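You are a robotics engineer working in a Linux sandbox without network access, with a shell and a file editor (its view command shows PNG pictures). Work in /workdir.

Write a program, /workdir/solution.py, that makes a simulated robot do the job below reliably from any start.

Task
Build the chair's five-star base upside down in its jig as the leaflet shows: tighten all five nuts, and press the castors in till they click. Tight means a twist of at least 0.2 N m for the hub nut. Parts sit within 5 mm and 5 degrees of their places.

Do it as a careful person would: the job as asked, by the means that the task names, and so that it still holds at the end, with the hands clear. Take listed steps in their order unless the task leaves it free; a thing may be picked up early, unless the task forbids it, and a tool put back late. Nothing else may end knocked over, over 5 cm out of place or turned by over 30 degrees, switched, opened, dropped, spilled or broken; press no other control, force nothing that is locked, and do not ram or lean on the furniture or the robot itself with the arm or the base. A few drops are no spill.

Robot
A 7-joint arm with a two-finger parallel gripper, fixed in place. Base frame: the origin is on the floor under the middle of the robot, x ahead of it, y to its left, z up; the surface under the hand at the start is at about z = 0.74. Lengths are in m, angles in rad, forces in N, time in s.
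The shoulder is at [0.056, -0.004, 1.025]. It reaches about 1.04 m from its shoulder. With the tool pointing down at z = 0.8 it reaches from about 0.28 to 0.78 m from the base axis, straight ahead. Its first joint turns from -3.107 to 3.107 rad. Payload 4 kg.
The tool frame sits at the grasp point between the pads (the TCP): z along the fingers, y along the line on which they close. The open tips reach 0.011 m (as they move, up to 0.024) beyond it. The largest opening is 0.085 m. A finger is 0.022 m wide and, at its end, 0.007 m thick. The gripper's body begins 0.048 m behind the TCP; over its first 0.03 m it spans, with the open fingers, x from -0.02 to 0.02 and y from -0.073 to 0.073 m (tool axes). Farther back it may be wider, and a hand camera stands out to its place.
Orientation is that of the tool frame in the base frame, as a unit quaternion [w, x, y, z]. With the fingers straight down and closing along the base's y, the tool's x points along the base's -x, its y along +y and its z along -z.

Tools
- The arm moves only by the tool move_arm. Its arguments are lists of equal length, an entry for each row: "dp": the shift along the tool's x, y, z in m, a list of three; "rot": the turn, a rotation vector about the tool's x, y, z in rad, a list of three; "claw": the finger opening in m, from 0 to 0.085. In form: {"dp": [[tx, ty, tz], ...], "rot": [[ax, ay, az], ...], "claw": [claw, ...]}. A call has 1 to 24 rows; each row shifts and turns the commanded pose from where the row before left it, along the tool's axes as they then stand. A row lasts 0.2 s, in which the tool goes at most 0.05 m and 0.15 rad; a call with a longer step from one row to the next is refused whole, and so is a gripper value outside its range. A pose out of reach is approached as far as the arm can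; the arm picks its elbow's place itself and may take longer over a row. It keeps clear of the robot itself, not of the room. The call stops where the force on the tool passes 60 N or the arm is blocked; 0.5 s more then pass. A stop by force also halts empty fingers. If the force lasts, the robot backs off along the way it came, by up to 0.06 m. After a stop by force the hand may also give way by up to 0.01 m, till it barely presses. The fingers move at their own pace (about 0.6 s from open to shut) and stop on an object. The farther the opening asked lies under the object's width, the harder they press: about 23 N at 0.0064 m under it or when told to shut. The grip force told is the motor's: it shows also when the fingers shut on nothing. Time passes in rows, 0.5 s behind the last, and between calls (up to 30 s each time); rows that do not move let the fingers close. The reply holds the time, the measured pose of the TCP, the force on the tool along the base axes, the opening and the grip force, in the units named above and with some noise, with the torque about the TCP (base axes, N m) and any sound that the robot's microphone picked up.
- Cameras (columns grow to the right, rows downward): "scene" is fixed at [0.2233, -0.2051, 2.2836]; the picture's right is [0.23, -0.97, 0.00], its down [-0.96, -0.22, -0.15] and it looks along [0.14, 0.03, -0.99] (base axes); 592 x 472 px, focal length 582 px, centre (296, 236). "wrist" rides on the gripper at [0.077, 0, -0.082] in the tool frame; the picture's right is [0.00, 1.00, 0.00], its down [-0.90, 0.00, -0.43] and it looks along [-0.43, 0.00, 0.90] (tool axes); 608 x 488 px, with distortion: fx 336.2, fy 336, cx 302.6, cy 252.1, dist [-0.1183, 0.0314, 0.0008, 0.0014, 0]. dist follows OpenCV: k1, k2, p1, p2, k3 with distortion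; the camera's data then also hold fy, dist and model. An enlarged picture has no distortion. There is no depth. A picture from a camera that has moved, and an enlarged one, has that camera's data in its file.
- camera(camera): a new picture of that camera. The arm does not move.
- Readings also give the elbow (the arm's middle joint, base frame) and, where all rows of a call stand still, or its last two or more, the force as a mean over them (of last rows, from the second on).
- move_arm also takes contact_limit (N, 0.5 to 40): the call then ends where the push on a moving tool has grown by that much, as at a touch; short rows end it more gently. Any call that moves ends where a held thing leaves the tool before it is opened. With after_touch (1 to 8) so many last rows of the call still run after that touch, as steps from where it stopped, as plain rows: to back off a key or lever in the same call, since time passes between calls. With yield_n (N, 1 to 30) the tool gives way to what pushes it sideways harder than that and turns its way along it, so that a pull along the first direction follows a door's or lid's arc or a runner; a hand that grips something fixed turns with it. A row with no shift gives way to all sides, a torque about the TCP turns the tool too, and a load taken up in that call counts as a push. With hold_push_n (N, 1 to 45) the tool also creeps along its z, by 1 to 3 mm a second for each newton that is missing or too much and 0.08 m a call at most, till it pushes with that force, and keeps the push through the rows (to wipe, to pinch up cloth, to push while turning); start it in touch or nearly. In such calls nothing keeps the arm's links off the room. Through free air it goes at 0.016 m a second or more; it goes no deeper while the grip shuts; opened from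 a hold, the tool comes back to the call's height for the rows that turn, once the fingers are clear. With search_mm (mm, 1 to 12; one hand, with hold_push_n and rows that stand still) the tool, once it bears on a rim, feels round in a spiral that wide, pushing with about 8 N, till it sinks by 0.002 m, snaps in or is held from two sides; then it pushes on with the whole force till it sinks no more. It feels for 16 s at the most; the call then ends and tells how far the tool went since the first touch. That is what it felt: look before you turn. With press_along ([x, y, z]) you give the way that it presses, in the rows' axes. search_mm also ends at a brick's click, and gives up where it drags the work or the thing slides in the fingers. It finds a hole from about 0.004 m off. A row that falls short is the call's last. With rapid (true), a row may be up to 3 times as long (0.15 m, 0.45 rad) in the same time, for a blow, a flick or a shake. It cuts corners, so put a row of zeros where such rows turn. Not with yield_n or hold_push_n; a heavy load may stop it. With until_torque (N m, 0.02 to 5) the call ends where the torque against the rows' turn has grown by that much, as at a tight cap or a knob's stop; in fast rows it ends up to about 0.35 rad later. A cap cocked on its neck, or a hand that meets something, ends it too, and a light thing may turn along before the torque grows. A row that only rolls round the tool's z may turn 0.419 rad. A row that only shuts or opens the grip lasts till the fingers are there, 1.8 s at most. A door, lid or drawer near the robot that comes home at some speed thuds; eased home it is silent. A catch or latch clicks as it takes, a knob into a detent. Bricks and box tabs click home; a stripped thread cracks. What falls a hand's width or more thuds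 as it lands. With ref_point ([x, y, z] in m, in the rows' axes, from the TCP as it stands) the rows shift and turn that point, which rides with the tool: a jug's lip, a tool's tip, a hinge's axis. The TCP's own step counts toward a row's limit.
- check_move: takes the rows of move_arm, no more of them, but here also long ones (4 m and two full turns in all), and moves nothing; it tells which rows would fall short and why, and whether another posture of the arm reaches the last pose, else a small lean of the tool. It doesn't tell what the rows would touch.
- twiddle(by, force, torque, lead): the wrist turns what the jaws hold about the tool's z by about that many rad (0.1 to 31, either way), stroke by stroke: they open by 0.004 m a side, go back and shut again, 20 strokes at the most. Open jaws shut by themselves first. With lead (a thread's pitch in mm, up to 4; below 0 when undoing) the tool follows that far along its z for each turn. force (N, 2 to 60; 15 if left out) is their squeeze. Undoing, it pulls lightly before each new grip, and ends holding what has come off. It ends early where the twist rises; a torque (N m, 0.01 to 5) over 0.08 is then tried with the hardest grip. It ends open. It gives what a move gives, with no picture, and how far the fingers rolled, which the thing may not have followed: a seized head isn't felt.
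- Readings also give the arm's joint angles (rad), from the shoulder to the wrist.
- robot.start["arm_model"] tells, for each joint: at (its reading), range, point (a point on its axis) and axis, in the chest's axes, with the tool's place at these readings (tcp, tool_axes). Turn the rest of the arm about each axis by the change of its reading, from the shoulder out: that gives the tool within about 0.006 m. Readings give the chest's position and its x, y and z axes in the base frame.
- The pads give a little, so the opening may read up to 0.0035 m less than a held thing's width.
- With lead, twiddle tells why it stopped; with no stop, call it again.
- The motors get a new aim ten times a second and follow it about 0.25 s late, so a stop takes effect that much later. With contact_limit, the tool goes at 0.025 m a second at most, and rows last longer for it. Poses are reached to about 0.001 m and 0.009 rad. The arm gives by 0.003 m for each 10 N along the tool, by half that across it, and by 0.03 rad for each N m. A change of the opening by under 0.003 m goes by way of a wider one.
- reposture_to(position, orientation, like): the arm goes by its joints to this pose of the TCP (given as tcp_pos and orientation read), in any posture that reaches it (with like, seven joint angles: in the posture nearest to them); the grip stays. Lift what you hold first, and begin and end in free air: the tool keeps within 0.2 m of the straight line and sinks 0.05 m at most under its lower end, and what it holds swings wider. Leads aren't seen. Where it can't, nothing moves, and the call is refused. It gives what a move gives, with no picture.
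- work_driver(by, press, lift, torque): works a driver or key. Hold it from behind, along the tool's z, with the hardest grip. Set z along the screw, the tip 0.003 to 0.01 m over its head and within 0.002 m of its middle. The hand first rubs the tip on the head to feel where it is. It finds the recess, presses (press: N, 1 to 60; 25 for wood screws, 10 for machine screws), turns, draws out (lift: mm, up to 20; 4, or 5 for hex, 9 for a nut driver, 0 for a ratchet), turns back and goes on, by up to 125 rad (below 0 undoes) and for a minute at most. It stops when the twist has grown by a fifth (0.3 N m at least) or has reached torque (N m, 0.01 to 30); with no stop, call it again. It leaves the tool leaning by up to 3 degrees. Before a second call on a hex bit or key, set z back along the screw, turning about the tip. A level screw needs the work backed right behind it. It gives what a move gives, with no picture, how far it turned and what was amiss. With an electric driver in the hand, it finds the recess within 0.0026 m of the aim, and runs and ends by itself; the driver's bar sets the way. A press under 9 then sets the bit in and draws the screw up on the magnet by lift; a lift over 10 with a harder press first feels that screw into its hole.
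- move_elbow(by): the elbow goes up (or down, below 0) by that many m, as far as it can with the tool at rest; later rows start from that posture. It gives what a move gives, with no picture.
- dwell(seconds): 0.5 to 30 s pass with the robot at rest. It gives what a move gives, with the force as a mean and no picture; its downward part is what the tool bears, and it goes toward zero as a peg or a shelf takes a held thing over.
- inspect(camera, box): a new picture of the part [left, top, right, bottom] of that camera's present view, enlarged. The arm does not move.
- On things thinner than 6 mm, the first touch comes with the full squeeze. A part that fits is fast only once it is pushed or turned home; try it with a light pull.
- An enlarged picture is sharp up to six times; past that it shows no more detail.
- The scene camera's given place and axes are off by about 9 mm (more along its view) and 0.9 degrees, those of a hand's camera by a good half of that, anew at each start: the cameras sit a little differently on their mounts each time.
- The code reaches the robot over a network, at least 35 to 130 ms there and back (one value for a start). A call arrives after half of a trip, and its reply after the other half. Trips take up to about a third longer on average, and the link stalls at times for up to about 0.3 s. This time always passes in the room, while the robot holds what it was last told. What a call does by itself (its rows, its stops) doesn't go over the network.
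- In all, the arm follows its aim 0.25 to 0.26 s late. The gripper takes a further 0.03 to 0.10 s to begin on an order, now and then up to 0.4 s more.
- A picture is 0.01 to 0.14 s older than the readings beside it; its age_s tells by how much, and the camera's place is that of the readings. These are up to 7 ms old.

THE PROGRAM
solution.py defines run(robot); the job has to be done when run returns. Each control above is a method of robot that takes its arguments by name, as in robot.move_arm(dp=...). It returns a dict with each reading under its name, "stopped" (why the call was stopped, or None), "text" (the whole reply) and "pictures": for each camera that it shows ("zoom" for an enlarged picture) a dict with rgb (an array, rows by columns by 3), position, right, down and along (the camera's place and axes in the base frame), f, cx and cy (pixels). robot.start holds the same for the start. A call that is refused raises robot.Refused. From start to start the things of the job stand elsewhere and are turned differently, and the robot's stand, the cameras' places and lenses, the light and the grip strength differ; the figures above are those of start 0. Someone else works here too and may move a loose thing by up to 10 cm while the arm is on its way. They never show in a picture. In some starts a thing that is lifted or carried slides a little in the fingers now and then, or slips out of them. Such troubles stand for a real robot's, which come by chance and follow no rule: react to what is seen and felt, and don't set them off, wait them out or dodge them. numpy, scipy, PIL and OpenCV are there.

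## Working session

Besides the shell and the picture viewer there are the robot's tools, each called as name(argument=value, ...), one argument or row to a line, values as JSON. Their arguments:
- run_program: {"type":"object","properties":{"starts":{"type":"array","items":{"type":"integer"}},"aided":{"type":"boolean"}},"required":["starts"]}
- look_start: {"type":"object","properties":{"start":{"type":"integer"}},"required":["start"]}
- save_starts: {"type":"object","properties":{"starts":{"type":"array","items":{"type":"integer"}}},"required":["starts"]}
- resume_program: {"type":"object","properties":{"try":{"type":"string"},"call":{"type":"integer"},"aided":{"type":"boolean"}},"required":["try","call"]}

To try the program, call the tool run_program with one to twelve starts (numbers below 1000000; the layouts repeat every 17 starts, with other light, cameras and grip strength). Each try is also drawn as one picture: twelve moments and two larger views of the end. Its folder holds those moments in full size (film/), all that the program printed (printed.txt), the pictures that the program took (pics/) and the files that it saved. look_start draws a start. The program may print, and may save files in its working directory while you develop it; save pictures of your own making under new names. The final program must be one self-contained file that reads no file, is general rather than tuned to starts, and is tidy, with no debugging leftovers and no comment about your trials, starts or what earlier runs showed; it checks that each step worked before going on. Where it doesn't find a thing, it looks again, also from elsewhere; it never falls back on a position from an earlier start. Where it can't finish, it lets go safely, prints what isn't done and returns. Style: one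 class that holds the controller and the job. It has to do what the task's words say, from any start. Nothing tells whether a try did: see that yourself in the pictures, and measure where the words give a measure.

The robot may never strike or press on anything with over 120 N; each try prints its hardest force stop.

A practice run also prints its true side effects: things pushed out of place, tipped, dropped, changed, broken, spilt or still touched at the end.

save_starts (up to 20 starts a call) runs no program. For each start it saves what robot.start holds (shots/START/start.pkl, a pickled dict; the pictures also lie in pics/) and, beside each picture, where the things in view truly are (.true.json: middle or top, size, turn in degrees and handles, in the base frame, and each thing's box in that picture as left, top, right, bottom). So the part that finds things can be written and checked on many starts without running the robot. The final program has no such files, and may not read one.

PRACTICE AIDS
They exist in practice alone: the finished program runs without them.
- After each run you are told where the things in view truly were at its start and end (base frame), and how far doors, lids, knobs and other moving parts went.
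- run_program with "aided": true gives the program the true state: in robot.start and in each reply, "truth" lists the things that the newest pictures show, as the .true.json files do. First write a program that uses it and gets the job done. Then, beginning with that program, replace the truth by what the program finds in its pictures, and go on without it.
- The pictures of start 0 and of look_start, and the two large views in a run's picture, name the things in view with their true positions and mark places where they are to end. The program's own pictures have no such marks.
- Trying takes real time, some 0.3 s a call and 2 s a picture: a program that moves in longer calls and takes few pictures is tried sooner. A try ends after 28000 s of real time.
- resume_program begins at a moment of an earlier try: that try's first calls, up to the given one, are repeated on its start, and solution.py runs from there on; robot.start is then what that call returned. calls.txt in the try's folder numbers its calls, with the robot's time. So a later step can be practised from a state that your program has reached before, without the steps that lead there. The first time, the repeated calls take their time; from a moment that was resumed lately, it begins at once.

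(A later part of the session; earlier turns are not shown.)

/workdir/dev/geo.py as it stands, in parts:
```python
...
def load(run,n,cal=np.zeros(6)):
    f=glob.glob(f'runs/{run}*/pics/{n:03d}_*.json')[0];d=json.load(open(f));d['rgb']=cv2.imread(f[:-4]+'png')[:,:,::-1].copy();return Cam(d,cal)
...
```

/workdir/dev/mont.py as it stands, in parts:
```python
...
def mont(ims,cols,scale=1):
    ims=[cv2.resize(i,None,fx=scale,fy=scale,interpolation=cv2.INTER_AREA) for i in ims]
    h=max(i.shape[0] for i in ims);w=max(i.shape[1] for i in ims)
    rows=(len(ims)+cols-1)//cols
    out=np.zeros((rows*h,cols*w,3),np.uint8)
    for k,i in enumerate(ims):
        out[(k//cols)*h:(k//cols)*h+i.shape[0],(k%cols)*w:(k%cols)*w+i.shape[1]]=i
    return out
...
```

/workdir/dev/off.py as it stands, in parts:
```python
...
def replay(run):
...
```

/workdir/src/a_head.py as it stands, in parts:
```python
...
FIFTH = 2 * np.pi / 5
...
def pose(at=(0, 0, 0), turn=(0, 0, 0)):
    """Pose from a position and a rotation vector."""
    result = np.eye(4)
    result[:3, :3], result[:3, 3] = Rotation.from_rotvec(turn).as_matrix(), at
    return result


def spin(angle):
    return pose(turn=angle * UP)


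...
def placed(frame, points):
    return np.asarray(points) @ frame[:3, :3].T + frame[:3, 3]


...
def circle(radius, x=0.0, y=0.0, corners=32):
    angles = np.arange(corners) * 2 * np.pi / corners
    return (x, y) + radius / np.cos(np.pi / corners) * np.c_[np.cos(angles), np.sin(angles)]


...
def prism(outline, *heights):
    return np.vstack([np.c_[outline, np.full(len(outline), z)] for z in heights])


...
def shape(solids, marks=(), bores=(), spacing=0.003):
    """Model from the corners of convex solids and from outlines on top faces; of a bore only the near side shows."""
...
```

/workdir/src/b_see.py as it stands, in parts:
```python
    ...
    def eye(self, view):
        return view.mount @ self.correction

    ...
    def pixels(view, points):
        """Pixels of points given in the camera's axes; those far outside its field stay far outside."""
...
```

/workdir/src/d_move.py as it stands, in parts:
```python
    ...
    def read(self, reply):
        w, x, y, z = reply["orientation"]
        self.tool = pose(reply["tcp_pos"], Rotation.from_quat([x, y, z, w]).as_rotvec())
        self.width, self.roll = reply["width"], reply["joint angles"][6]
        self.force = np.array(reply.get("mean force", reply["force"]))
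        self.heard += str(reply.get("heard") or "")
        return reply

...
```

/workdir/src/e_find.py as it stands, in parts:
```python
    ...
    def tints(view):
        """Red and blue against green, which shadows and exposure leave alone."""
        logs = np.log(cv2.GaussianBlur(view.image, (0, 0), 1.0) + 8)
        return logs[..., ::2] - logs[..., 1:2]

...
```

```bash
cd /workdir; cat src/c_class.py src/d_move.py src/b_see.py
```

```text
class ChairBase:
    """The controller and the job."""

    def __init__(self, robot):
        self.robot = robot
        self.chance = np.random.default_rng(0)
        self.claw, self.heard = OPEN, ""
        self.read(robot.start)
        self.camera_in_tool = inv(self.tool) @ self.mount_of(robot.start["pictures"]["wrist"])
        self.correction = np.eye(4)     # the camera's true pose in its given one
        self.table, self.table_tint = TABLE, None
        self.hub, self.leg, self.plate, self.nut, self.castor = self.kinds = part_kinds()
        self.jig = SimpleNamespace(name="jig", model=jig_shape(), colour="wood", level=0.012, fold=5, rest=np.eye(4))
        self.loose = []                 # things seen lying about: kind, frame, support
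        self.built = []                 # the jig and what is mounted in it
        self.held = None                # the thing in the hand: kind, grip, origin

    # Moving

    def read(self, reply):
        w, x, y, z = reply["orientation"]
        self.tool = pose(reply["tcp_pos"], Rotation.from_quat([x, y, z, w]).as_rotvec())
        self.width, self.roll = reply["width"], reply["joint angles"][6]
        self.force = np.array(reply.get("mean force", reply["force"]))
        self.heard += str(reply.get("heard") or "")
        return reply

    def follow(self, path, still=0, **options):
        """Runs through these tool poses, one a row, and rests for some rows. Returns why it stopped, if it did."""
        rows = [inv(before) @ after for before, after in zip([self.tool] + path, path)] + [np.eye(4)] * still
        stopped = None
        while rows and not stopped:
            batch, rows = rows[:24], rows[24:]
            stopped = self.read(self.robot.move_arm(dp=[row[:3, 3].tolist() for row in batch],
                                                    rot=[rotation(row).tolist() for row in batch],
                                                    claw=[self.claw] * len(batch), **options))["stopped"]
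            if self.held and self.width < 0.5 * self.held.kind.width:
                name, self.held = self.held.kind.name, None
                raise RuntimeError(f"the {name} slipped out of the fingers")
        return stopped

    def straight(self, target, step=0.03, **options):
        shift, turn = target[:3, 3] - self.tool[:3, 3], rotation(inv(self.tool) @ target)
        count = int(max(norm(shift) / step, norm(turn) / 0.1)) + 1
        return self.follow([pose(shift * k / count) @ self.tool @ pose(turn=turn * k / count)
                            for k in range(1, count + 1)], **options)

    def set_claw(self, opening):
        if opening != self.claw:
            self.claw = opening
            self.follow([], still=1)

    def weigh(self, rows=8):
        """Mean upward force on the tool at rest."""
        self.follow([], still=rows)
        return self.force[2]

    @staticmethod
    def within_reach(tool):
        """The nearest pose in reach at the same height and attitude."""
        wrist = placed(tool, (0, 0, -WRIST))
        bearing, distance = polar(wrist)
        limits = np.sqrt(np.maximum(np.square(SPAN) - (wrist[2] - SHOULDER[2]) ** 2, 0))
        return pose(around(bearing, np.clip(distance, *limits), wrist[2]) - wrist) @ tool

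    def clear_height(self, target):
        """TCP height at which the hand and what it holds pass over everything on the way to the target."""
        way = np.linspace(self.tool[:2, 3], target[:2, 3], 12)
        top = self.table + 0.06
        for thing in self.loose + self.built:
            corners = placed(thing.frame, thing.kind.model.corners[::4])
            if norm(corners[:, None, :2] - way, axis=2).min() < 0.17:
                top = max(top, corners[:, 2].max())
        low = hand_shape(self.width).corners
        if self.held:
            low = np.vstack([low, placed(self.held.grip, self.held.kind.model.corners)])
        return top + 0.018 - min((low @ end[2, :3]).min() for end in (self.tool, target))

    def travel(self, target):
        """Rises, swings round the first joint and sinks to the target, turning the hand the way its last joint allows."""
        def coordinates(tool, roll):
            bearing, distance = polar(tool[:3, 3])
            level = hand_pose((0, 0, 0), yaw(tool))
            return np.r_[bearing, distance, tool[2, 3], roll + wrap(yaw(tool) - bearing - roll),
                         rotation(inv(level) @ tool)]

        start, end = coordinates(self.tool, self.roll), coordinates(target, 0.0)
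        if abs(end[3]) > 2.9 and abs(end[3] - start[3]) > np.pi and abs(start[3]) > 2:
            end[3] -= 2 * np.pi * np.sign(end[3])
        corners, height = np.array([start, start, end, end]), self.clear_height(target)
        corners[1:3, 2] = np.maximum(corners[1:3, 2], height)
        step, path = 0.03 if self.held else 0.042, [self.tool]
        for before, after in zip(corners, corners[1:]):
            for point in np.linspace(before, after, int(norm((after - before) * [200, 200, 200, 50, 50, 50, 50])) + 2):
                tool = self.within_reach(hand_pose(around(*point[:3]), point[0] + point[3]) @ pose(turn=point[4:]))
                row = inv(path[-1]) @ tool
                if norm(row[:3, 3]) > step - 0.003 or norm(rotation(row)) > 0.115:
                    path.append(tool)
            path.append(tool)
        stopped = self.follow(path[1:])
        error = inv(self.tool) @ tool
        if stopped and (norm(error[:3, 3]) > 0.015 or norm(rotation(error)) > 0.05):
            if norm(self.force) > 15 or self.tool[2, 3] < height - 0.01:
                raise RuntimeError(f"the arm was stopped on its way: {stopped}")
            self.repose(self.within_reach(raised(tool, max(0.0, height + 0.06 - tool[2, 3]))))
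            self.straight(tool)

    def repose(self, target):
        """Goes to the target by the joints, where the present posture can't follow."""
        self.straight(self.within_reach(raised(self.tool, 0.06)))
        x, y, z, w = Rotation.from_matrix(target[:3, :3]).as_quat()
        try:
            self.read(self.robot.reposture_to(position=target[:3, 3].tolist(), orientation=[w, x, y, z]))
        except self.robot.Refused as reason:
            raise RuntimeError(f"the arm can't get there: {reason}")

    # Seeing

    @staticmethod
    def mount_of(data):
        axes = np.array([data["right"], data["down"], data["along"]]).T
        return pose(data["position"], Rotation.from_matrix(axes).as_rotvec())

    def picture(self, box=None):
        """A new view from the wrist camera, or of an enlarged part of it."""
        if box is None:
            data = self.robot.camera(camera="wrist")["pictures"]["wrist"]
        else:
            data = self.robot.inspect(camera="wrist", box=box)["pictures"]["zoom"]
        return SimpleNamespace(image=cv2.GaussianBlur(data["rgb"].astype(np.float32), (0, 0), 0.8),
                               mount=self.mount_of(data), focal=np.array([data["f"], data.get("fy", data["f"])]),
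                               centre=np.array([data["cx"], data["cy"]]) - 0.5, dist=data.get("dist", [0] * 5),
                               tool=self.tool, hand=hand_shape(self.width))

    def eye(self, view):
        return view.mount @ self.correction

    @staticmethod
    def pixels(view, points):
        """Pixels of points given in the camera's axes; those far outside its field stay far outside."""
        flat = points[..., :2] / np.maximum(points[..., 2:], 0.005)
        x, y = flat[..., 0], flat[..., 1]
        k1, k2, p1, p2, _ = view.dist
        square = np.minimum(x * x + y * y, 2.0)
        scale = 1 + k1 * square + k2 * square ** 2 + 2 * (p1 * y + p2 * x) * (square < 2.0)
        return (flat * scale[..., None] + square[..., None] * (p2, p1)) * view.focal + view.centre

    @staticmethod
    def hidden(points, eye, model, frame, margin):
        """Which points the model, grown by the margin, hides from the eye."""
        points, eye = placed(inv(frame), points), placed(inv(frame), eye)
        rays = (points - eye) / norm(points - eye, axis=1)[:, None]
        result = np.zeros(len(points), bool)
        for body in model.bodies:
            near = norm(np.cross(rays, body.middle - eye), axis=1) < body.radius + 0.005
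            normals, offsets = body.planes[:, :3], body.planes[:, 3] - margin
            start = points[near] @ normals.T + offsets
            slope = normals @ eye + offsets - start
            crossing = -start / np.where(slope == 0, 1e-12, slope)
            enter = np.where(slope < 0, crossing, 0).max(1, initial=0)
            leave = np.where(slope >= 0, crossing, 1).min(1, initial=1)
            result[near] |= enter < leave
        return result

    def outline(self, model, frame, view, cover):
        """The model's edge samples that show in a view; cover lists other things that may hide them."""
        eye = self.eye(view)
        sight = placed(inv(frame), eye[:3, 3]) - model.edges[:, 0]
        facing = (model.edges[:, 2:] * sight[:, None]).sum(2) > 0
        edges = model.edges[facing[:, 0] != facing[:, 1]]
        points = placed(frame, edges[:, 0])
        spots = self.pixels(view, placed(inv(eye), points))
        shown = ((spots > 4) & (spots < np.array(view.image.shape[1::-1]) - 5)).all(1)
        screens = [(model, frame, -0.0002), (view.hand, view.tool, 0.001)] + [(m, f, 0.0005) for m, f in cover]
        for screen in screens:
            shown[shown] = ~self.hidden(points[shown], eye[:3, 3], *screen)
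        return edges[shown]

    def edge_profiles(self, model, views, cover, change, values, spread):
        """Across each edge sample: how its place moves with the values, and the picture's contrast per half pixel."""
        slopes, lines = [], []
        for view in views:
            def in_camera(these):
                frame, correction = change(these)
                return inv(view.mount @ correction) @ frame

            edges = self.outline(model, change(values)[0], view, cover)
            frame = in_camera(values)
            spots = self.pixels(view, placed(frame, edges[:, 0]))
            along = self.pixels(view, placed(frame, edges[:, 0] + 1e-4 * edges[:, 1])) - spots
            across = np.c_[-along[:, 1], along[:, 0]] / norm(along, axis=1)[:, None]
            moved = [self.pixels(view, placed(in_camera(values + step), edges[:, 0]))
                     for step in 1e-5 * np.eye(len(values))]
            slopes.append(((np.array(moved) - spots) * across).sum(2).T / 1e-5)
            lines.append((view.image, spots, across))
        slopes = np.vstack(slopes)
        reach = int(2 * min(90, 6 + 1.5 * norm(slopes * spread, axis=1).max(initial=0)))
        steps = np.arange(-reach, reach + 1)[None, :, None] / 2
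        profiles = [cv2.remap(image, (spots[:, None] + steps * across[:, None]).astype(np.float32), None,
                              cv2.INTER_CUBIC, borderMode=cv2.BORDER_REPLICATE)
                    for image, spots, across in lines if len(spots)]
        if len(slopes) < 12:
            return None, None
        return slopes, 2 * norm(ndimage.gaussian_filter1d(np.vstack(profiles), 1.2, axis=1, order=1), axis=2)

    def search(self, slopes, strength, spread):
        """The change within the spread that puts most edge samples on edges, by a narrowing random search."""
        every = max(1, len(slopes) // 400)
        slopes, strength = slopes[::every], strength[::every]
        rows, reach = np.arange(len(slopes)), strength.shape[1] // 2
        typical = 2 * np.median(norm(slopes * spread, axis=1))
        best = np.zeros((1, len(spread)))
        for scale in (1.0, 0.35, 0.12, 0.04):
            tries = best[self.chance.integers(len(best), size=2000)]
            tries = np.vstack([best, np.clip(tries + scale * self.chance.uniform(-1, 1, tries.shape), -1, 1)])
            slack = max(1.5, typical * scale / 6)
            reward = ndimage.gaussian_filter1d(ndimage.maximum_filter1d(strength, int(slack) * 2 + 1), slack / 2)
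            columns = np.clip(reach + 2 * (tries * spread) @ slopes.T + 0.5, 0, 2 * reach).astype(int)
            best = tries[np.argsort(0.02 * (tries ** 2).mean(1) - reward[rows, columns].mean(1))[:25]]
        return best[0] * spread

    def align(self, model, views, change, spread, cover=()):
        """Fits values, each off by up to its spread; change(values) gives the model's pose and the camera's correction.

        Returns the values and the share of the model's edges that the pictures bear out.
        """
        spread = np.asarray(spread, float)
        values, support = np.zeros(len(spread)), 0.0
        for scale in (1.0, 0.2, 0.0, 0.0, 0.0):
            slopes, contrast = self.edge_profiles(model, views, cover, change, values, spread * scale)
            if slopes is None:
                return values, 0.0
            before, after = np.roll(contrast, 1, 1), np.roll(contrast, -1, 1)
            strength = np.where((contrast >= before) & (contrast >= after), contrast ** 2 / (contrast ** 2 + 25), 0)
            if scale:
                values = values + self.search(slopes, strength, spread * scale)
                continue
            steps = (np.arange(contrast.shape[1]) - contrast.shape[1] // 2) / 2
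            peak = np.arange(len(slopes)), np.argmax(strength * np.exp(-steps ** 2 / 6), axis=1)
            bend = np.minimum(before[peak] + after[peak] - 2 * contrast[peak], -1e-6)
            offsets = steps[peak[1]] + np.clip((before[peak] - after[peak]) / (4 * bend), -0.5, 0.5)
            step = np.zeros(len(values))
            for _ in range(6):
                misses = offsets - slopes @ step
                weighted = slopes.T * (strength[peak] / (1 + (misses / 0.6) ** 2))
                step = np.linalg.solve(weighted @ slopes + np.diag(6 / spread ** 2),
                                       weighted @ offsets - 6 * values / spread ** 2)
            values = values + step
            support = np.mean(strength[peak] * (abs(misses) < 1.2))
        return values, support

    def measure(self, model, guess, views, spread, about=None, cover=()):
        """Pose of a model near a guess, and its support. The spread is along and round the axes of the frame about."""
        about = pose(guess[:3, 3]) if about is None else about
        spread = np.array(spread, float)
        free = spread > 0

        def change(values):
            full = np.zeros(6)
            full[free] = values
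            return about @ pose(full[:3], full[3:]) @ inv(about) @ guess, self.correction

        values, support = self.align(model, views, change, spread[free], cover)
        return change(values)[0], support
```

```bash
cd /workdir; cat src/e_find.py; cat dev/build.py dev/off.py dev/r1.py dev/show.py
```

```text
    # Finding

    def viewpoint(self, point, distance, heading, lean):
        """Tool pose from which the point shows at that distance, in the middle of the picture above the fingers."""
        attitude = hand_pose((0, 0, 0), heading, lean)
        return pose(point - placed(attitude @ self.camera_in_tool, distance * np.array([0, -0.24, 0.97]))) @ attitude

    def look_at(self, point, distance, heading=None, lean=0.2):
        """A view of the point from above, leaning more where it is far away."""
        heading = polar(point)[0] if heading is None else heading
        poses = [self.viewpoint(point, distance, heading, lean + more) for more in (0, 0.1, 0.2, 0.3, 0.4)]
        self.travel(next((tool for tool in poses if in_reach(tool)), poses[0]))
        return self.picture()

    def survey(self, round_number):
        """Views of the whole work place, from other places in each round."""
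        self.set_claw(OPEN)
        bearings = np.linspace(-1.0, 1.0, 5) + (0.0, 0.25, -0.15)[round_number % 3]
        if polar(self.tool[:3, 3])[0] > 0:
            bearings = bearings[::-1]
        turn = (-1.57, 1.57, -1.2)[round_number % 3]
        return [self.look_at(around(bearing, 0.54, self.table), 0.49, bearing + turn) for bearing in bearings]

    @staticmethod
    def tints(view):
        """Red and blue against green, which shadows and exposure leave alone."""
        logs = np.log(cv2.GaussianBlur(view.image, (0, 0), 1.0) + 8)
        return logs[..., ::2] - logs[..., 1:2]

    def silhouette(self, view, model, frame):
        mask = np.zeros(view.image.shape[:2], np.uint8)
        for body in model.bodies:
            points = placed(inv(self.eye(view)) @ frame, body.edges[:, 0])
            points = points[points[:, 2] > 0.01]
            if len(points):
                cv2.fillConvexPoly(mask, cv2.convexHull(self.pixels(view, points).round().astype(np.int32)), 1)
        return cv2.dilate(mask, np.ones((5, 5), np.uint8)) > 0

    def chart(self, views, colour, level):
        """Map of the work place at a height over the table: cell centres, where the colour shows, and what is seen."""
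        grid = np.stack(np.meshgrid(np.arange(0.1, 1.05, CELL), np.arange(-0.95, 0.95, CELL), [self.table + level],
                                    indexing="ij"), -1)[:, :, 0]
        found, seen = np.zeros((2,) + grid.shape[:2], np.float32)
        for view in views:
            red, blue = np.moveaxis(self.tints(view) - self.table_tint, 2, 0)
            shows = {"table": (abs(red) < 0.14) & (abs(blue) < 0.11),
                     "grey": (red > 0.14) & (red < 0.5) & (blue > -0.12),
                     "wood": (red > 0.2) & (red < 0.65) & (blue < -0.12),
                     "orange": (red > 0.65) & (blue < -0.25)}[colour]
            for thing in self.built:
                if colour == thing.kind.colour:
                    shows &= ~self.silhouette(view, thing.kind.model, thing.frame)
            free = ~self.silhouette(view, view.hand, view.tool)
            spots = self.pixels(view, placed(inv(self.eye(view)), grid)).astype(np.float32)
            found += cv2.remap((shows & free).astype(np.float32), spots, None, cv2.INTER_LINEAR)
            seen += cv2.remap(free.astype(np.float32), spots, None, cv2.INTER_LINEAR)
        area = tuple(slice(cells.min(), cells.max() + 1) for cells in np.nonzero(seen > 0.5))
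        return grid[area], (found / np.maximum(seen, 0.5))[area], (seen > 0.5)[area]

    @staticmethod
    def footprint(model, frame, margin):
        """The model seen from above, as a square of cells about the frame's parent origin."""
        half = int((norm(placed(frame, model.corners)[:, :2], axis=1).max() + margin) / CELL) + 2
        mask = np.zeros((2 * half + 1,) * 2, np.uint8)
        for body in model.bodies:
            cells = (placed(frame, body.corners)[:, 1::-1] / CELL + half) * 16
            cv2.fillConvexPoly(mask, cv2.convexHull(cells.round().astype(np.int32)), 1, shift=4)
        return mask

    def outlines_found(self, kind, grid, colour):
        """Poses at which the kind's outline is filled with its colour and has little of it round about."""
        centred = pose(-kind.model.corners.mean(0) * (1, 1, 0)) @ kind.rest
        size = norm(placed(centred, kind.model.corners)[:, :2], axis=1).max()
        angles = np.linspace(0, 2 * np.pi / kind.fold, int(2 * np.pi / kind.fold * size / 0.008) + 1, endpoint=False)
        masks = [self.footprint(kind.model, spin(angle) @ centred, 0.012) for angle in angles]
        best, which = np.zeros(colour.shape, np.float32), np.zeros(colour.shape, int)
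        for k, mask in enumerate(masks):
            rim = cv2.dilate(mask, np.ones((7, 7), np.uint8)) - mask
            score = cv2.filter2D(colour, -1, mask / mask.sum() - rim / rim.sum(), borderType=cv2.BORDER_CONSTANT)
            which[score > best] = k
            best = np.maximum(best, score)
        peaks = np.argwhere((best > 0.38) & (best == ndimage.maximum_filter(best, 9)))
        peaks = sorted(map(tuple, peaks), key=lambda cell: -best[cell])[:10]
        return [pose((*grid[cell][:2], self.table), angles[which[cell]] * UP) @ centred for cell in peaks]

    def spot(self, kind, views):
        """Finds the things of a kind in these views, in place of those that were known to lie there."""
        grid, colour, seen = self.chart(views, kind.colour, kind.level)
        middle, found = kind.model.corners.mean(0), []
        for guess in self.outlines_found(kind, grid, colour):
            centre = pose(placed(guess, middle))
            turns = {self.leg.name: 2, self.castor.name: 4}.get(kind.name, 1)
            fits = [self.measure(kind.model, centre @ spin(2 * np.pi * k / turns) @ inv(centre) @ guess, views,
                                 (0.008, 0.008, 0, 0, 0, kind.twist), centre) for k in range(turns)]
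            frame, support = max(fits, key=lambda fit: fit[1])
            if support > kind.support and 0.1 < polar(frame[:3, 3])[1] < 1.0:
                found.append(SimpleNamespace(kind=kind, frame=frame, support=support))

        def in_sight(thing):
            cells = ((placed(thing.frame, kind.model.corners)[:, :2] - grid[0, 0, :2]) / CELL).astype(int)
            return ((cells >= 0) & (cells < seen.shape)).all() and seen[tuple(cells.T)].all()

        earlier = [thing for thing in self.loose if thing.kind is kind and not in_sight(thing)]
        self.loose = [thing for thing in self.loose if thing.kind is not kind]
        for thing in sorted(found, key=lambda one: -one.support) + earlier:
            where = placed(thing.frame, middle)
            if all(norm(placed(other.frame, middle) - where) > 0.8 * kind.width
                   for other in self.loose if other.kind is kind):
                self.loose.append(thing)
        return [thing for thing in self.loose if any(thing is new for new in found)]

    def find_jig(self):
        """Finds the jig and, from views of it all round, how the camera really sits on the hand."""
        for round_number in range(3):
            views = self.survey(round_number)
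            tints = np.vstack([self.tints(view)[20:280:4, 150:450:4].reshape(-1, 2) for view in views])
            counts, *bins = np.histogram2d(*tints.T, bins=50, range=[(-1, 1)] * 2)
            common = np.unravel_index(ndimage.gaussian_filter(counts, 1).argmax(), counts.shape)
            common = np.array([bins[0][common[0]], bins[1][common[1]]]) + 0.02
            self.table_tint = np.median(tints[norm(tints - common, axis=1) < 0.1], axis=0)
            guesses = self.outlines_found(self.jig, *self.chart(views, "wood", self.jig.level)[:2])
            if guesses and self.calibrate(guesses[0], views):
                return views
        raise RuntimeError("the jig was not found")

    def calibrate(self, frame, views):
        centre = placed(frame, (0, 0, 0.012))
        bearing = polar(centre)[0]
        stations = [(0.34, 0.0, 0.4), (0.2, -2.4, 0.0), (0.17, -1.2, 0.3), (0.3, 0.6, -0.25), (0.17, 1.6, 0.0), (0.26, 2.6, 0.1)]
        close = [self.look_at(centre, distance, bearing + turn, lean) for distance, turn, lean in stations]
        spread = np.array([0.012, 0.012, 0.004, 0.03] + [0.008] * 3 + [0.015] * 3)
        for these, scale in ((views, 1.0), (views + close[:1], 0.7), (close, 0.7), (close, 0.4), (close, 0.3)):
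            def change(values):
                return frame @ pose(values[:3], values[3] * UP), self.correction @ pose(values[4:7], values[7:])

            values, support = self.align(self.jig.model, these, change, spread * scale)
            frame, self.correction = change(values)
        if support < 0.45:
            self.correction = np.eye(4)
            return False
        self.table = frame[2, 3]
        self.built = [SimpleNamespace(kind=self.jig, frame=frame)]
        return True

import glob
def source(extra=''):
    parts=['a_head','c_class','d_move','b_see','e_find','f_hand','g_job']
    import os
    return ''.join(open(f'src/{p}.py').read() for p in parts if os.path.exists(f'src/{p}.py')).rstrip()+'\n'+extra
#MAIN
import sys
open('solution.py','w').write(source(''.join('\n\n'+open(f).read() for f in sys.argv[1:])))
"""offline harness: loads pieces of the program with a fake robot"""
import sys,glob,json,pickle,os,time
sys.path.insert(0,'dev')
from mont import mont
import numpy as np,cv2
np.set_printoptions(precision=4,suppress=True,linewidth=200)
if os.path.exists('src/c_class.py'):
    exec(open('dev/build.py').read().split('#MAIN')[0]);exec(compile(source(),'solution','exec'))
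else:
    exec(open('src/a_head.py').read()+'class ChairBase:\n'+open('src/b_see.py').read())
MOUNT=np.eye(4)
_s=pickle.load(open('shots/0/start.pkl','rb'))
def campose(d):
    m=pose(d['position']);m[:3,:3]=Rotation.from_matrix(np.array([d['right'],d['down'],d['along']]).T).as_matrix();return m
def toolpose(r):
    w,x,y,z=r['orientation'];return pose(r['tcp_pos'],Rotation.from_quat([x,y,z,w]).as_rotvec())
MOUNT=inv(toolpose(_s))@campose(_s['pictures']['wrist'])
class Fake:
    def camera(s,camera): return {'pictures':{'wrist':s.d}}
def blank(cal=None):
    b=ChairBase.__new__(ChairBase);b.robot=Fake();b.chance=np.random.default_rng(0);b.correction=np.eye(4)
    if cal is not None: b.correction=pose(cal[3:6],cal[:3])
    return b
def view_of(b,d,width=.085,mount=None):
    b.robot.d=d;b.tool=campose(d)@inv(MOUNT if mount is None else mount);b.width=width;v=b.picture();v.rgb=d['rgb'];return v
def pic(run,n):
    f=glob.glob(f'runs/{run}*/pics/{n:03d}_*.json')[0];d=json.load(open(f));d['rgb']=cv2.imread(f[:-4]+'png')[:,:,::-1].copy();return d
def draw(b,v,items,cover=(),zoom=1):
    im=cv2.resize(np.ascontiguousarray(v.rgb[:,:,::-1]),None,fx=zoom,fy=zoom,interpolation=cv2.INTER_CUBIC)
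    for k,(m,T) in enumerate(items):
        e=b.outline(m,T,v,cover)
        for u in b.pixels(v,placed(inv(b.eye(v))@T,e[:,0])): cv2.circle(im,tuple((((u+.5)*zoom-.5)*16).round().astype(int)),12,[(0,0,255),(255,0,255),(0,255,255),(255,0,0)][k%4],-1,cv2.LINE_AA,4)
    return im
def show(T): return np.r_[T[:3,3],rotation(T@spin(-yaw(T)))[:2],yaw(T)]
def replay(run):
    st=pickle.load(open(f'runs/{run}/state.pkl','rb'));b=blank();b.correction=st['cal'];b.table_tint=st['tint'];b.table=st['jig'][2,3];b.camera_in_tool=st['cam']
    b.hub,b.leg,b.plate,b.nut,b.castor=b.kinds=part_kinds();b.jig=SimpleNamespace(name="jig", model=jig_shape(), colour="wood", level=0.012, fold=5, rest=np.eye(4))
    b.built=[SimpleNamespace(kind=b.jig,frame=st['jig'])];b.loose=[];b.held=None
    fs=[f for f in sorted(glob.glob(f'runs/{run}/pics/*.json'),key=lambda f:int(os.path.basename(f).split('_')[0])) if '/000_' not in f and 'true' not in f and 'scene' not in f];V=[]
    for f,(tool,w) in zip(fs,st['log']):
        d=json.load(open(f));d['rgb']=cv2.imread(f[:-4]+'png')[:,:,::-1].copy();b.robot.d=d;b.tool=tool;b.width=w;v=b.picture();v.rgb=d['rgb'];V.append(v)
    return b,V,st
def run(robot):
    import time,pickle
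    np.set_printoptions(precision=4,suppress=True,linewidth=200)
    b=ChairBase(robot);log=[];pic=b.picture
    def picture(box=None):
        v=pic(box);log.append((b.tool,b.width));return v
    b.picture=picture
    t=time.time();views=b.find_jig();f=b.built[0].frame
    print('jig',f[:3,3],yaw(f),'cal',b.correction[:3,3],rotation(b.correction),'tint',b.table_tint,round(time.time()-t))
    for k in b.kinds:
        b.spot(k,views)
    for k in b.kinds:
        th=[t for t in b.loose if t.kind is k]
        print(k.name,[(*t.frame[:2,3].round(3).tolist(),round(float(yaw(t.frame)),2),round(float(t.support),2)) for t in th])
        if th: b.look_at(np.mean([placed(t.frame,k.model.corners.mean(0)) for t in th[:1]],0),.3)
    pickle.dump(dict(log=log,cal=b.correction,jig=f,tint=b.table_tint,cam=b.camera_in_tool),open('state.pkl','wb'))
import sys,glob,cv2
sys.path.insert(0,'dev')
from mont import mont
# show.py out cols scale files...
cv2.imwrite(sys.argv[1],mont([cv2.imread(f) for f in sys.argv[4:]],int(sys.argv[2]),float(sys.argv[3])))
```

```bash
cd /workdir; cat dev/t1.py dev/t2.py dev/truths.py dev/mont.py; cat runs/016_start0/printed.txt; cat runs/016_start2/printed.txt; ls runs/016_start0 runs/016_start0/pics; ls shots/0 shots/0/pics 2>/dev/null
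```

```text
exec(open('dev/off.py').read())
S=pickle.load(open('runs/004_start0/shots.pkl','rb'));cal=np.load('dev/cal0.npy');b=blank(cal)
V=lambda t:[view_of(b,d) for d in S if d['tag']==t]
t=time.time()
M=dict(jig=jig_shape(),hub=pentagon_shape(.008,.0395,[stud_solid(.066)]),plate=pentagon_shape(.005,.022,bores=[prism(circle(.0045,.066,corners=16),.005)]),leg=leg_shape(),castor=castor_shape(),nut=shape([prism(circle(.0125),0,.013)],marks=[prism(circle(.0055),.014)]))
print(time.time()-t,{k:len(m.edges) for k,m in M.items()})
G=dict(jig=pose([.57553,-.1496,.74],np.pi*UP),hub=pose([.7235,-.4815,.74],.05*UP),plate=pose([.4812,-.6078,.74],np.radians(178)*UP),leg=pose([.39263,.13661,.74],1.51668*UP),castor=pose([.3116,-.3645,.7485],-.093*UP)@pose(turn=(0,.05,0)),nut=pose([.40158,.02615,.74]))
ims=[];rng=np.random.default_rng(1)
for k in M:
    for i,v in enumerate(V(k)):
        t=time.time();g=pose(np.r_[rng.uniform(-.005,.005,2),0])@G[k]@spin(rng.uniform(-.04,.04))
        T,s=b.measure(M[k],g,[v],[.008,.008,0,0,0,.06*(k!='nut')]);print(k,i,show(T),round(s,2),round(time.time()-t,2))
        if i in(0,4) or k in('plate','nut') and i==1: ims.append(draw(b,v,[(M[k],T)]))
    T,s=b.measure(M[k],G[k],V(k),[.003,.003,.003,.03,.03,.03*(k!='nut')]);print(' all',show(T),s)
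cv2.imwrite('dev/v.png',mont(ims,4,.8))
exec(open('dev/off.py').read())
b,V,st=replay('016_start0')
ims=[]
for c,l in(('table',0),('grey',.03),('wood',.012),('orange',.011)):
    g,m,s=b.chart(V[:5],c,l);ims.append(cv2.cvtColor((m*215+40*s).clip(0,255).astype(np.uint8)[::-1,::-1],cv2.COLOR_GRAY2BGR))
cv2.imwrite('dev/v.png',mont(ims,2,1.3))
for T in b.outlines_found(b.nut,g,m): print(show(T),b.measure(b.nut.model,T,V[:5],(.008,.008,0,0,0,.26))[1])
import json,pickle
for s in range(17):
    t=json.load(open(f'shots/{s}/pics/000_scene.true.json'))['things']
    d={}
    for x in t: d.setdefault(x['name'],[]).append(x)
    print('--',s)
    for k,v in d.items():
        print('  ',k,set(tuple(x['size']) for x in v),' '.join(f"({x['centre'][0]:.3f},{x['centre'][1]:.3f},{x['centre'][2]:.3f},{x['yaw']:.0f})" for x in v))
import pickle,cv2,numpy as np,sys
def mont(ims,cols,scale=1):
    ims=[cv2.resize(i,None,fx=scale,fy=scale,interpolation=cv2.INTER_AREA) for i in ims]
    h=max(i.shape[0] for i in ims);w=max(i.shape[1] for i in ims)
    rows=(len(ims)+cols-1)//cols
    out=np.zeros((rows*h,cols*w,3),np.uint8)
    for k,i in enumerate(ims):
        out[(k//cols)*h:(k//cols)*h+i.shape[0],(k%cols)*w:(k%cols)*w+i.shape[1]]=i
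    return out
if __name__=='__main__':
    for cam in('scene','wrist'):
        ims=[]
        for s in range(17):
            d=pickle.load(open(f'shots/{s}/start.pkl','rb'))
            im=d['pictures'][cam]['rgb'][:,:,::-1].copy()
            cv2.putText(im,str(s),(5,25),0,1,(0,0,255),2)
            ims.append(im)
            if cam=='scene': print(s,d['tcp_pos'],d['orientation'],d['joint angles'],d['chest position'],d['pictures']['scene']['position'],d['pictures']['scene']['f'],d['pictures']['wrist']['f'],d['pictures']['wrist']['rgb'].shape,d['pictures']['scene']['rgb'].shape)
        cv2.imwrite(f'dev/{cam}_a.png',mont(ims[:9],3,0.9))
        cv2.imwrite(f'dev/{cam}_b.png',mont(ims[9:],3,0.9))
jig [ 0.5757 -0.1497  0.7404] 0.6323539548446466 cal [ 0.0014 -0.      0.0069] [-0.0026  0.001  -0.0042] tint [-0.2656 -0.0045] 36
hub [(0.723, -0.476, 0.05, 0.88), (0.481, -0.607, 0.6, 0.45)]
leg [(0.461, 0.193, 1.61, 0.67), (0.529, 0.194, 1.63, 0.66), (0.6, 0.172, 1.6, 0.66), (0.392, 0.136, 1.51, 0.6), (0.784, 0.1, 2.05, 0.58), (0.226, -0.661, 1.56, 0.34)]
clamp plate [(0.725, -0.477, 0.05, 0.75), (0.481, -0.608, 0.6, 0.73)]
nut [(1.003, 0.001, 0.0, 0.64)]
castor [(0.312, -0.525, 0.09, 0.76), (0.311, -0.365, -0.09, 0.75), (0.312, -0.605, -0.09, 0.74), (0.311, -0.445, 0.0, 0.66), (0.615, 0.716, -1.49, 0.42), (0.316, -0.705, 0.14, 0.42), (0.523, 0.828, -0.9, 0.32)]
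jig [0.5753 0.0504 0.7405] 0.6280195728373408 cal [ 0.0047 -0.0012  0.0066] [ 0.0008  0.0061 -0.0069] tint [-0.2285 -0.0248] 39
hub [(0.73, -0.334, 0.23, 0.82), (0.493, -0.384, 0.47, 0.46), (0.922, 0.29, -0.05, 0.36)]
leg [(0.747, 0.289, 1.7, 0.69), (0.595, 0.295, 1.46, 0.66), (0.508, 0.423, 1.54, 0.66), (0.425, 0.406, 1.58, 0.61), (0.366, 0.429, 1.53, 0.55)]
clamp plate [(0.732, -0.335, 0.23, 0.74), (0.493, -0.384, 0.47, 0.66)]
nut [(0.311, 0.136, 0.07, 0.87), (0.409, 0.114, 0.06, 0.83), (0.301, 0.288, 0.06, 0.79), (0.994, 0.322, -0.01, 0.69)]
castor [(0.312, -0.165, -0.09, 0.7), (0.311, -0.405, -0.09, 0.68), (0.311, -0.485, -0.0, 0.67), (0.311, -0.244, -0.01, 0.67), (0.311, -0.324, 0.08, 0.63), (1.021, 0.038, -1.87, 0.58)]
runs/016_start0:
calls.txt
film
film.png
pics
printed.txt
solution.py
state.pkl

runs/016_start0/pics:
000_scene.json
000_scene.png
000_wrist.json
000_wrist.png
002_wrist.json
002_wrist.png
005_wrist.json
005_wrist.png
007_wrist.json
007_wrist.png
010_wrist.json
010_wrist.png
012_wrist.json
012_wrist.png
015_wrist.json
015_wrist.png
018_wrist.json
018_wrist.png
020_wrist.json
020_wrist.png
023_wrist.json
023_wrist.png
025_wrist.json
025_wrist.png
028_wrist.json
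028_wrist.png
032_wrist.json
032_wrist.png
035_wrist.json
035_wrist.png
038_wrist.json
038_wrist.png
040_wrist.json
040_wrist.png
043_wrist.json
043_wrist.png
shots/0:
pics
start.pkl

shots/0/pics:
000_scene.json
000_scene.png
000_scene.true.json
000_wrist.json
000_wrist.png
000_wrist.true.json
```

View /workdir/start0/pics/000_scene.png

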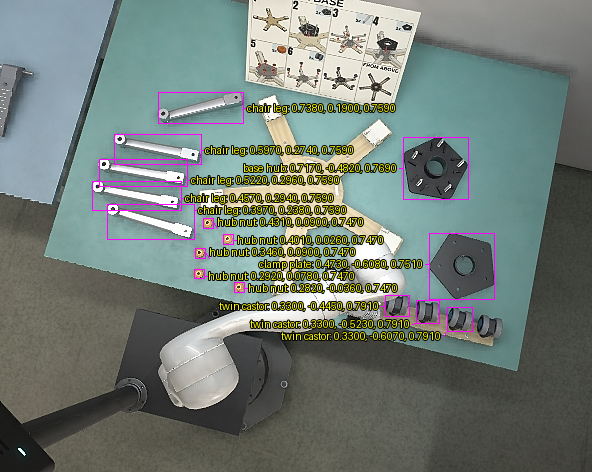

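```bash
cd /workdir; cat > dev/t3.py <<'E'
exec(open('dev/off.py').read())
for run,s in(('016_start0',0),('016_start2',2)):
    b,V,st=replay(run)
    t=json.load(open(f'shots/{s}/pics/000_scene.true.json'))['things']
    for v in V[:5]:
        ti=b.tints(v)-b.table_tint
        for x in t:
            if x['name']=='hub nut':
                T=pose([*x['centre'][:2],.74]);P=placed(T,prism(circle(.009,corners=8),.014))
                u=b.pixels(v,placed(inv(b.eye(v)),P)).round().astype(int)
                if (u>0).all() and (u[:,0]<v.image.shape[1]).all() and (u[:,1]<v.image.shape[0]).all(): print(run,'nut',np.median(ti[u[:,1],u[:,0]],0),np.median(v.image[u[:,1],u[:,0]],0))
        for k in range(5):
            P=placed(st['jig']@spin(k*FIFTH),prism(circle(.012,.18,corners=8),.012))
            u=b.pixels(v,placed(inv(b.eye(v)),P)).round().astype(int)
            if (u>0).all() and (u[:,0]<v.image.shape[1]).all() and (u[:,1]<v.image.shape[0]).all(): print(run,'   wood',np.median(ti[u[:,1],u[:,0]],0),np.median(v.image[u[:,1],u[:,0]],0))
    cv2.imwrite(f'dev/v{s+1}.png',mont([v.rgb[:,:,::-1] for v in V[:6]],3,.9))
E
python3 dev/t3.py; cat shots/0/pics/000_scene.true.json | head -60
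```

```text
016_start0 nut [ 0.5976 -0.4654] [230.9135 163.8041  93.7287]
016_start0 nut [ 0.5621 -0.4505] [229.5921 166.974  100.2338]
016_start0 nut [ 0.5609 -0.431 ] [227.3936 164.557  103.0615]
016_start0 nut [ 0.5592 -0.4442] [231.9347 172.2984 100.4923]
016_start0 nut [ 0.5445 -0.4292] [228.9673 169.1097 104.2327]
016_start0    wood [ 0.3031 -0.2046] [254.2708 244.5456 196.2857]
016_start0    wood [ 0.1533 -0.0199] [35.1369 39.5632 38.1958]
016_start0    wood [ 0.2896 -0.1631] [254.7846 248.7095 209.3052]
016_start0    wood [ 0.287  -0.1642] [254.646  248.6356 208.5616]
016_start0    wood [ 0.2967 -0.1922] [254.2667 245.4642 199.8703]
016_start0 nut [ 0.6057 -0.4801] [220.016  152.5621  87.3552]
016_start0 nut [ 0.2558 -0.0289] [93.6866 94.852  90.1786]
016_start0 nut [ 0.6041 -0.4836] [219.596  151.9312  83.9193]
016_start0 nut [ 0.6145 -0.4452] [223.6772 155.4292  94.8913]
016_start0 nut [ 0.5965 -0.4577] [220.3553 153.9391  86.5323]
016_start0    wood [ 0.3185 -0.1974] [241.4913 228.6427 185.4141]
016_start0    wood [ 0.312  -0.1735] [236.9829 225.8915 187.8684]
016_start0    wood [ 0.3078 -0.1725] [239.0515 228.5566 190.6493]
016_start0    wood [ 0.3015 -0.1475] [229.2507 221.2989 188.9379]
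016_start0    wood [ 0.3124 -0.1801] [237.5344 225.8163 186.1037]
016_start0 nut [ 0.6215 -0.4973] [219.9408 149.9277  87.5469]
016_start0 nut [ 0.5991 -0.4225] [233.3586 163.63    98.0471]
016_start0 nut [ 0.6114 -0.4947] [222.0389 150.2314  85.7153]
016_start0 nut [ 0.5889 -0.4311] [236.3061 165.8729 101.3666]
016_start0 nut [ 0.6117 -0.4838] [227.5983 158.0639  91.3032]
016_start0    wood [ 0.3142 -0.1802] [239.0655 227.5692 188.0933]
016_start0    wood [ 0.296  -0.1384] [249.3479 241.1826 207.9723]
016_start0    wood [ 0.3076 -0.1824] [239.7287 229.7796 189.3075]
016_start0 nut [ 0.5922 -0.4559] [215.7785 152.9716  91.8449]
016_start0 nut [ 0.5711 -0.4093] [219.8584 159.536   99.3055]
016_start0 nut [ 0.624  -0.4995] [212.4618 149.6188  84.4439]
016_start0 nut [ 0.5968 -0.4443] [218.8679 153.8562  95.2903]
016_start0 nut [ 0.6099 -0.479 ] [219.8848 153.7806  91.1026]
016_start0    wood [ 0.3079 -0.1761] [226.7948 217.4793 180.4183]
016_start0 nut [ 0.6132 -0.4914] [211.0145 145.5628  80.8381]
016_start0 nut [ 0.6136 -0.4974] [209.1414 149.0572  81.8082]
016_start2 nut [ 0.6959 -0.5282] [206.1789 124.537   66.5035]
016_start2 nut [ 0.6391 -0.4218] [198.6248 125.2951  75.4279]
016_start2 nut [ 0.6116 -0.3496] [205.2839 132.0836  85.343 ]
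016_start2 nut [ 0.6117 -0.3489] [190.4176 121.6058  79.16  ]
016_start2 nut [ 0.6792 -0.5004] [176.5127 106.1351  57.1803]
016_start2 nut [ 0.6708 -0.457 ] [194.9977 121.5874  70.8834]
016_start2 nut [ 0.6804 -0.4561] [163.4989  99.9054  55.3116]
016_start2 nut [ 0.679  -0.5189] [168.2184 100.8236  55.3598]
016_start2 nut [ 0.6781 -0.4672] [152.0847  93.1891  51.3771]
016_start2    wood [ 0.3561 -0.1979] [201.3154 176.242  139.1616]
016_start2    wood [ 0.3366 -0.1468] [194.1078 173.6605 144.7088]
016_start2    wood [ 0.3459 -0.1842] [203.3094 179.6241 143.9717]
016_start2 nut [ 0.6817 -0.5075] [180.0397 110.6436  58.388 ]
016_start2 nut [ 0.6647 -0.4894] [185.6609 114.0249  62.6337]
016_start2 nut [ 0.6841 -0.5157] [159.7059  99.8786  52.9421]
016_start2 nut [ 0.2203 -0.0179] [27.783  28.7868 27.212 ]
016_start2 nut [ 0.2202 -0.0097] [26.7184 27.1712 25.8837]
016_start2    wood [ 0.3567 -0.2176] [168.8827 148.1116 114.6738]
016_start2    wood [ 0.3501 -0.1888] [186.1776 164.3593 131.4836]
016_start2    wood [ 0.3464 -0.1782] [194.6233 172.3472 139.3704]
016_start2    wood [ 0.3413 -0.1666] [192.3455 170.9696 139.8125]
016_start2    wood [ 0.3517 -0.1865] [180.0721 158.0969 125.7987]
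016_start2 nut [ 0.6496 -0.4521] [189.8054 120.3865  68.681 ]
016_start2 nut [ 0.6825 -0.5038] [196.4091 121.1651  66.2348]
016_start2 nut [ 0.599  -0.4025] [185.6165 122.3189  74.5875]
016_start2 nut [ 0.5702 -0.3659] [192.632  129.0741  82.3081]
016_start2 nut [ 0.6164 -0.4155] [184.5047 118.0753  69.8257]
016_start2    wood [ 0.3602 -0.213 ] [207.7562 181.1738 140.6872]
016_start2    wood [ 0.2338 -0.0427] [36.4723 36.4572 33.9125]
016_start2    wood [ 0.3476 -0.1874] [208.6671 184.4393 147.8483]
016_start2    wood [ 0.3403 -0.1582] [201.8412 179.5219 148.0674]
016_start2    wood [ 0.354  -0.2023] [205.2437 179.5722 141.1955]
016_start2 nut [ 0.566  -0.3529] [169.8108 114.5668  73.8395]
016_start2 nut [ 0.607  -0.3954] [175.3036 113.5195  68.866 ]
016_start2    wood [ 0.2916 -0.0405] [20.2086 18.6159 16.3758]
016_start2    wood [ 0.3476 -0.1879] [191.4902 169.4082 135.8302]
016_start2    wood [ 0.3169 -0.1716] [107.2163  94.9614  74.977 ]
016_start2    wood [ 0.3567 -0.2067] [182.5267 159.1537 124.3931]
{"time_s": 0.0, "things": [{"name": "base hub", "centre": [0.717, -0.482, 0.769], "size": [0.176, 0.17, 0.059], "yaw": -51.0, "tilt": 0, "foot_top_z": [0.74, 0.799], "box": [403, 137, 468, 199]}, {"name": "clamp plate", "centre": [0.473, -0.608, 0.751], "size": [0.176, 0.17, 0.022], "yaw": -92.0, "tilt": 0, "foot_top_z": [0.74, 0.762], "box": [429, 233, 494, 299]}, {"name": "chair leg", "centre": [0.397, 0.238, 0.759], "size": [0.234, 0.03, 0.038], "yaw": 87.0, "tilt": 0, "foot_top_z": [0.74, 0.778], "box": [107, 204, 194, 239]}, {"name": "chair leg", "centre": [0.457, 0.294, 0.759], "size": [0.234, 0.03, 0.038], "yaw": 92.0, "tilt": 0, "foot_top_z": [0.74, 0.778], "box": [92, 181, 181, 210]}, {"name": "chair leg", "centre": [0.522, 0.296, 0.759], "size": [0.234, 0.03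, 0.038], "yaw": 93.0, "tilt": 0, "foot_top_z": [0.74, 0.778], "box": [99, 159, 187, 186]}, {"name": "chair leg", "centre": [0.597, 0.274, 0.759], "size": [0.234, 0.03, 0.038], "yaw": 92.0, "tilt": 0, "foot_top_z": [0.74, 0.778], "box": [114, 134, 201, 164]}, {"name": "chair leg", "centre": [0.738, 0.19, 0.759], "size": [0.234, 0.03, 0.038], "yaw": 117.0, "tilt": 0, "foot_top_z": [0.74, 0.778], "box": [158, 92, 243, 123]}, {"name": "hub nut", "centre": [0.282, -0.036, 0.747], "size": [0.026, 0.026, 0.014], "yaw": -74.0, "tilt": 0, "foot_top_z": [0.74, 0.754], "box": [234, 282, 244, 292]}, {"name": "twin castor", "centre": [0.33, -0.367, 0.791], "size": [0.054, 0.052, 0.088], "yaw": -5.0, "tilt": 3, "foot_top_z": [0.745, 0.836]}, {"name": "hub nut", "centre": [0.431, 0.09, 0.747], "size": [0.026, 0.026, 0.014], "yaw": -83.0, "tilt": 0, "foot_top_z": [0.74, 0.754], "box": [203, 218, 213, 228]}, {"name": "twin castor", "centre": [0.33, -0.445, 0.791], "size": [0.054, 0.052, 0.088], "yaw": 0.0, "tilt": 3, "foot_top_z": [0.745, 0.836], "box": [385, 295, 409, 316]}, {"name": "hub nut", "centre": [0.292, 0.078, 0.747], "size": [0.026, 0.026, 0.014], "yaw": -107.0, "tilt": 0, "foot_top_z": [0.74, 0.754], "box": [194, 269, 204, 278]}, {"name": "twin castor", "centre": [0.33, -0.523, 0.791], "size": [0.054, 0.052, 0.088], "yaw": 5.0, "tilt": 3, "foot_top_z": [0.745, 0.836], "box": [416, 300, 439, 323]}, {"name": "hub nut", "centre": [0.401, 0.026, 0.747], "size": [0.026, 0.026, 0.014], "yaw": -83.0, "tilt": 0, "foot_top_z": [0.74, 0.754], "box": [223, 234, 233, 244]}, {"name": "twin castor", "centre": [0.33, -0.607, 0.791], "size": [0.054, 0.052, 0.088], "yaw": -5.0, "tilt": 3, "foot_top_z": [0.745, 0.836], "box": [447, 307, 472, 331]}, {"name": "hub nut", "centre": [0.346, 0.09,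 0.747], "size": [0.026, 0.026, 0.014], "yaw": -101.0, "tilt": 0, "foot_top_z": [0.74, 0.754], "box": [195, 248, 205, 258]}]}
```

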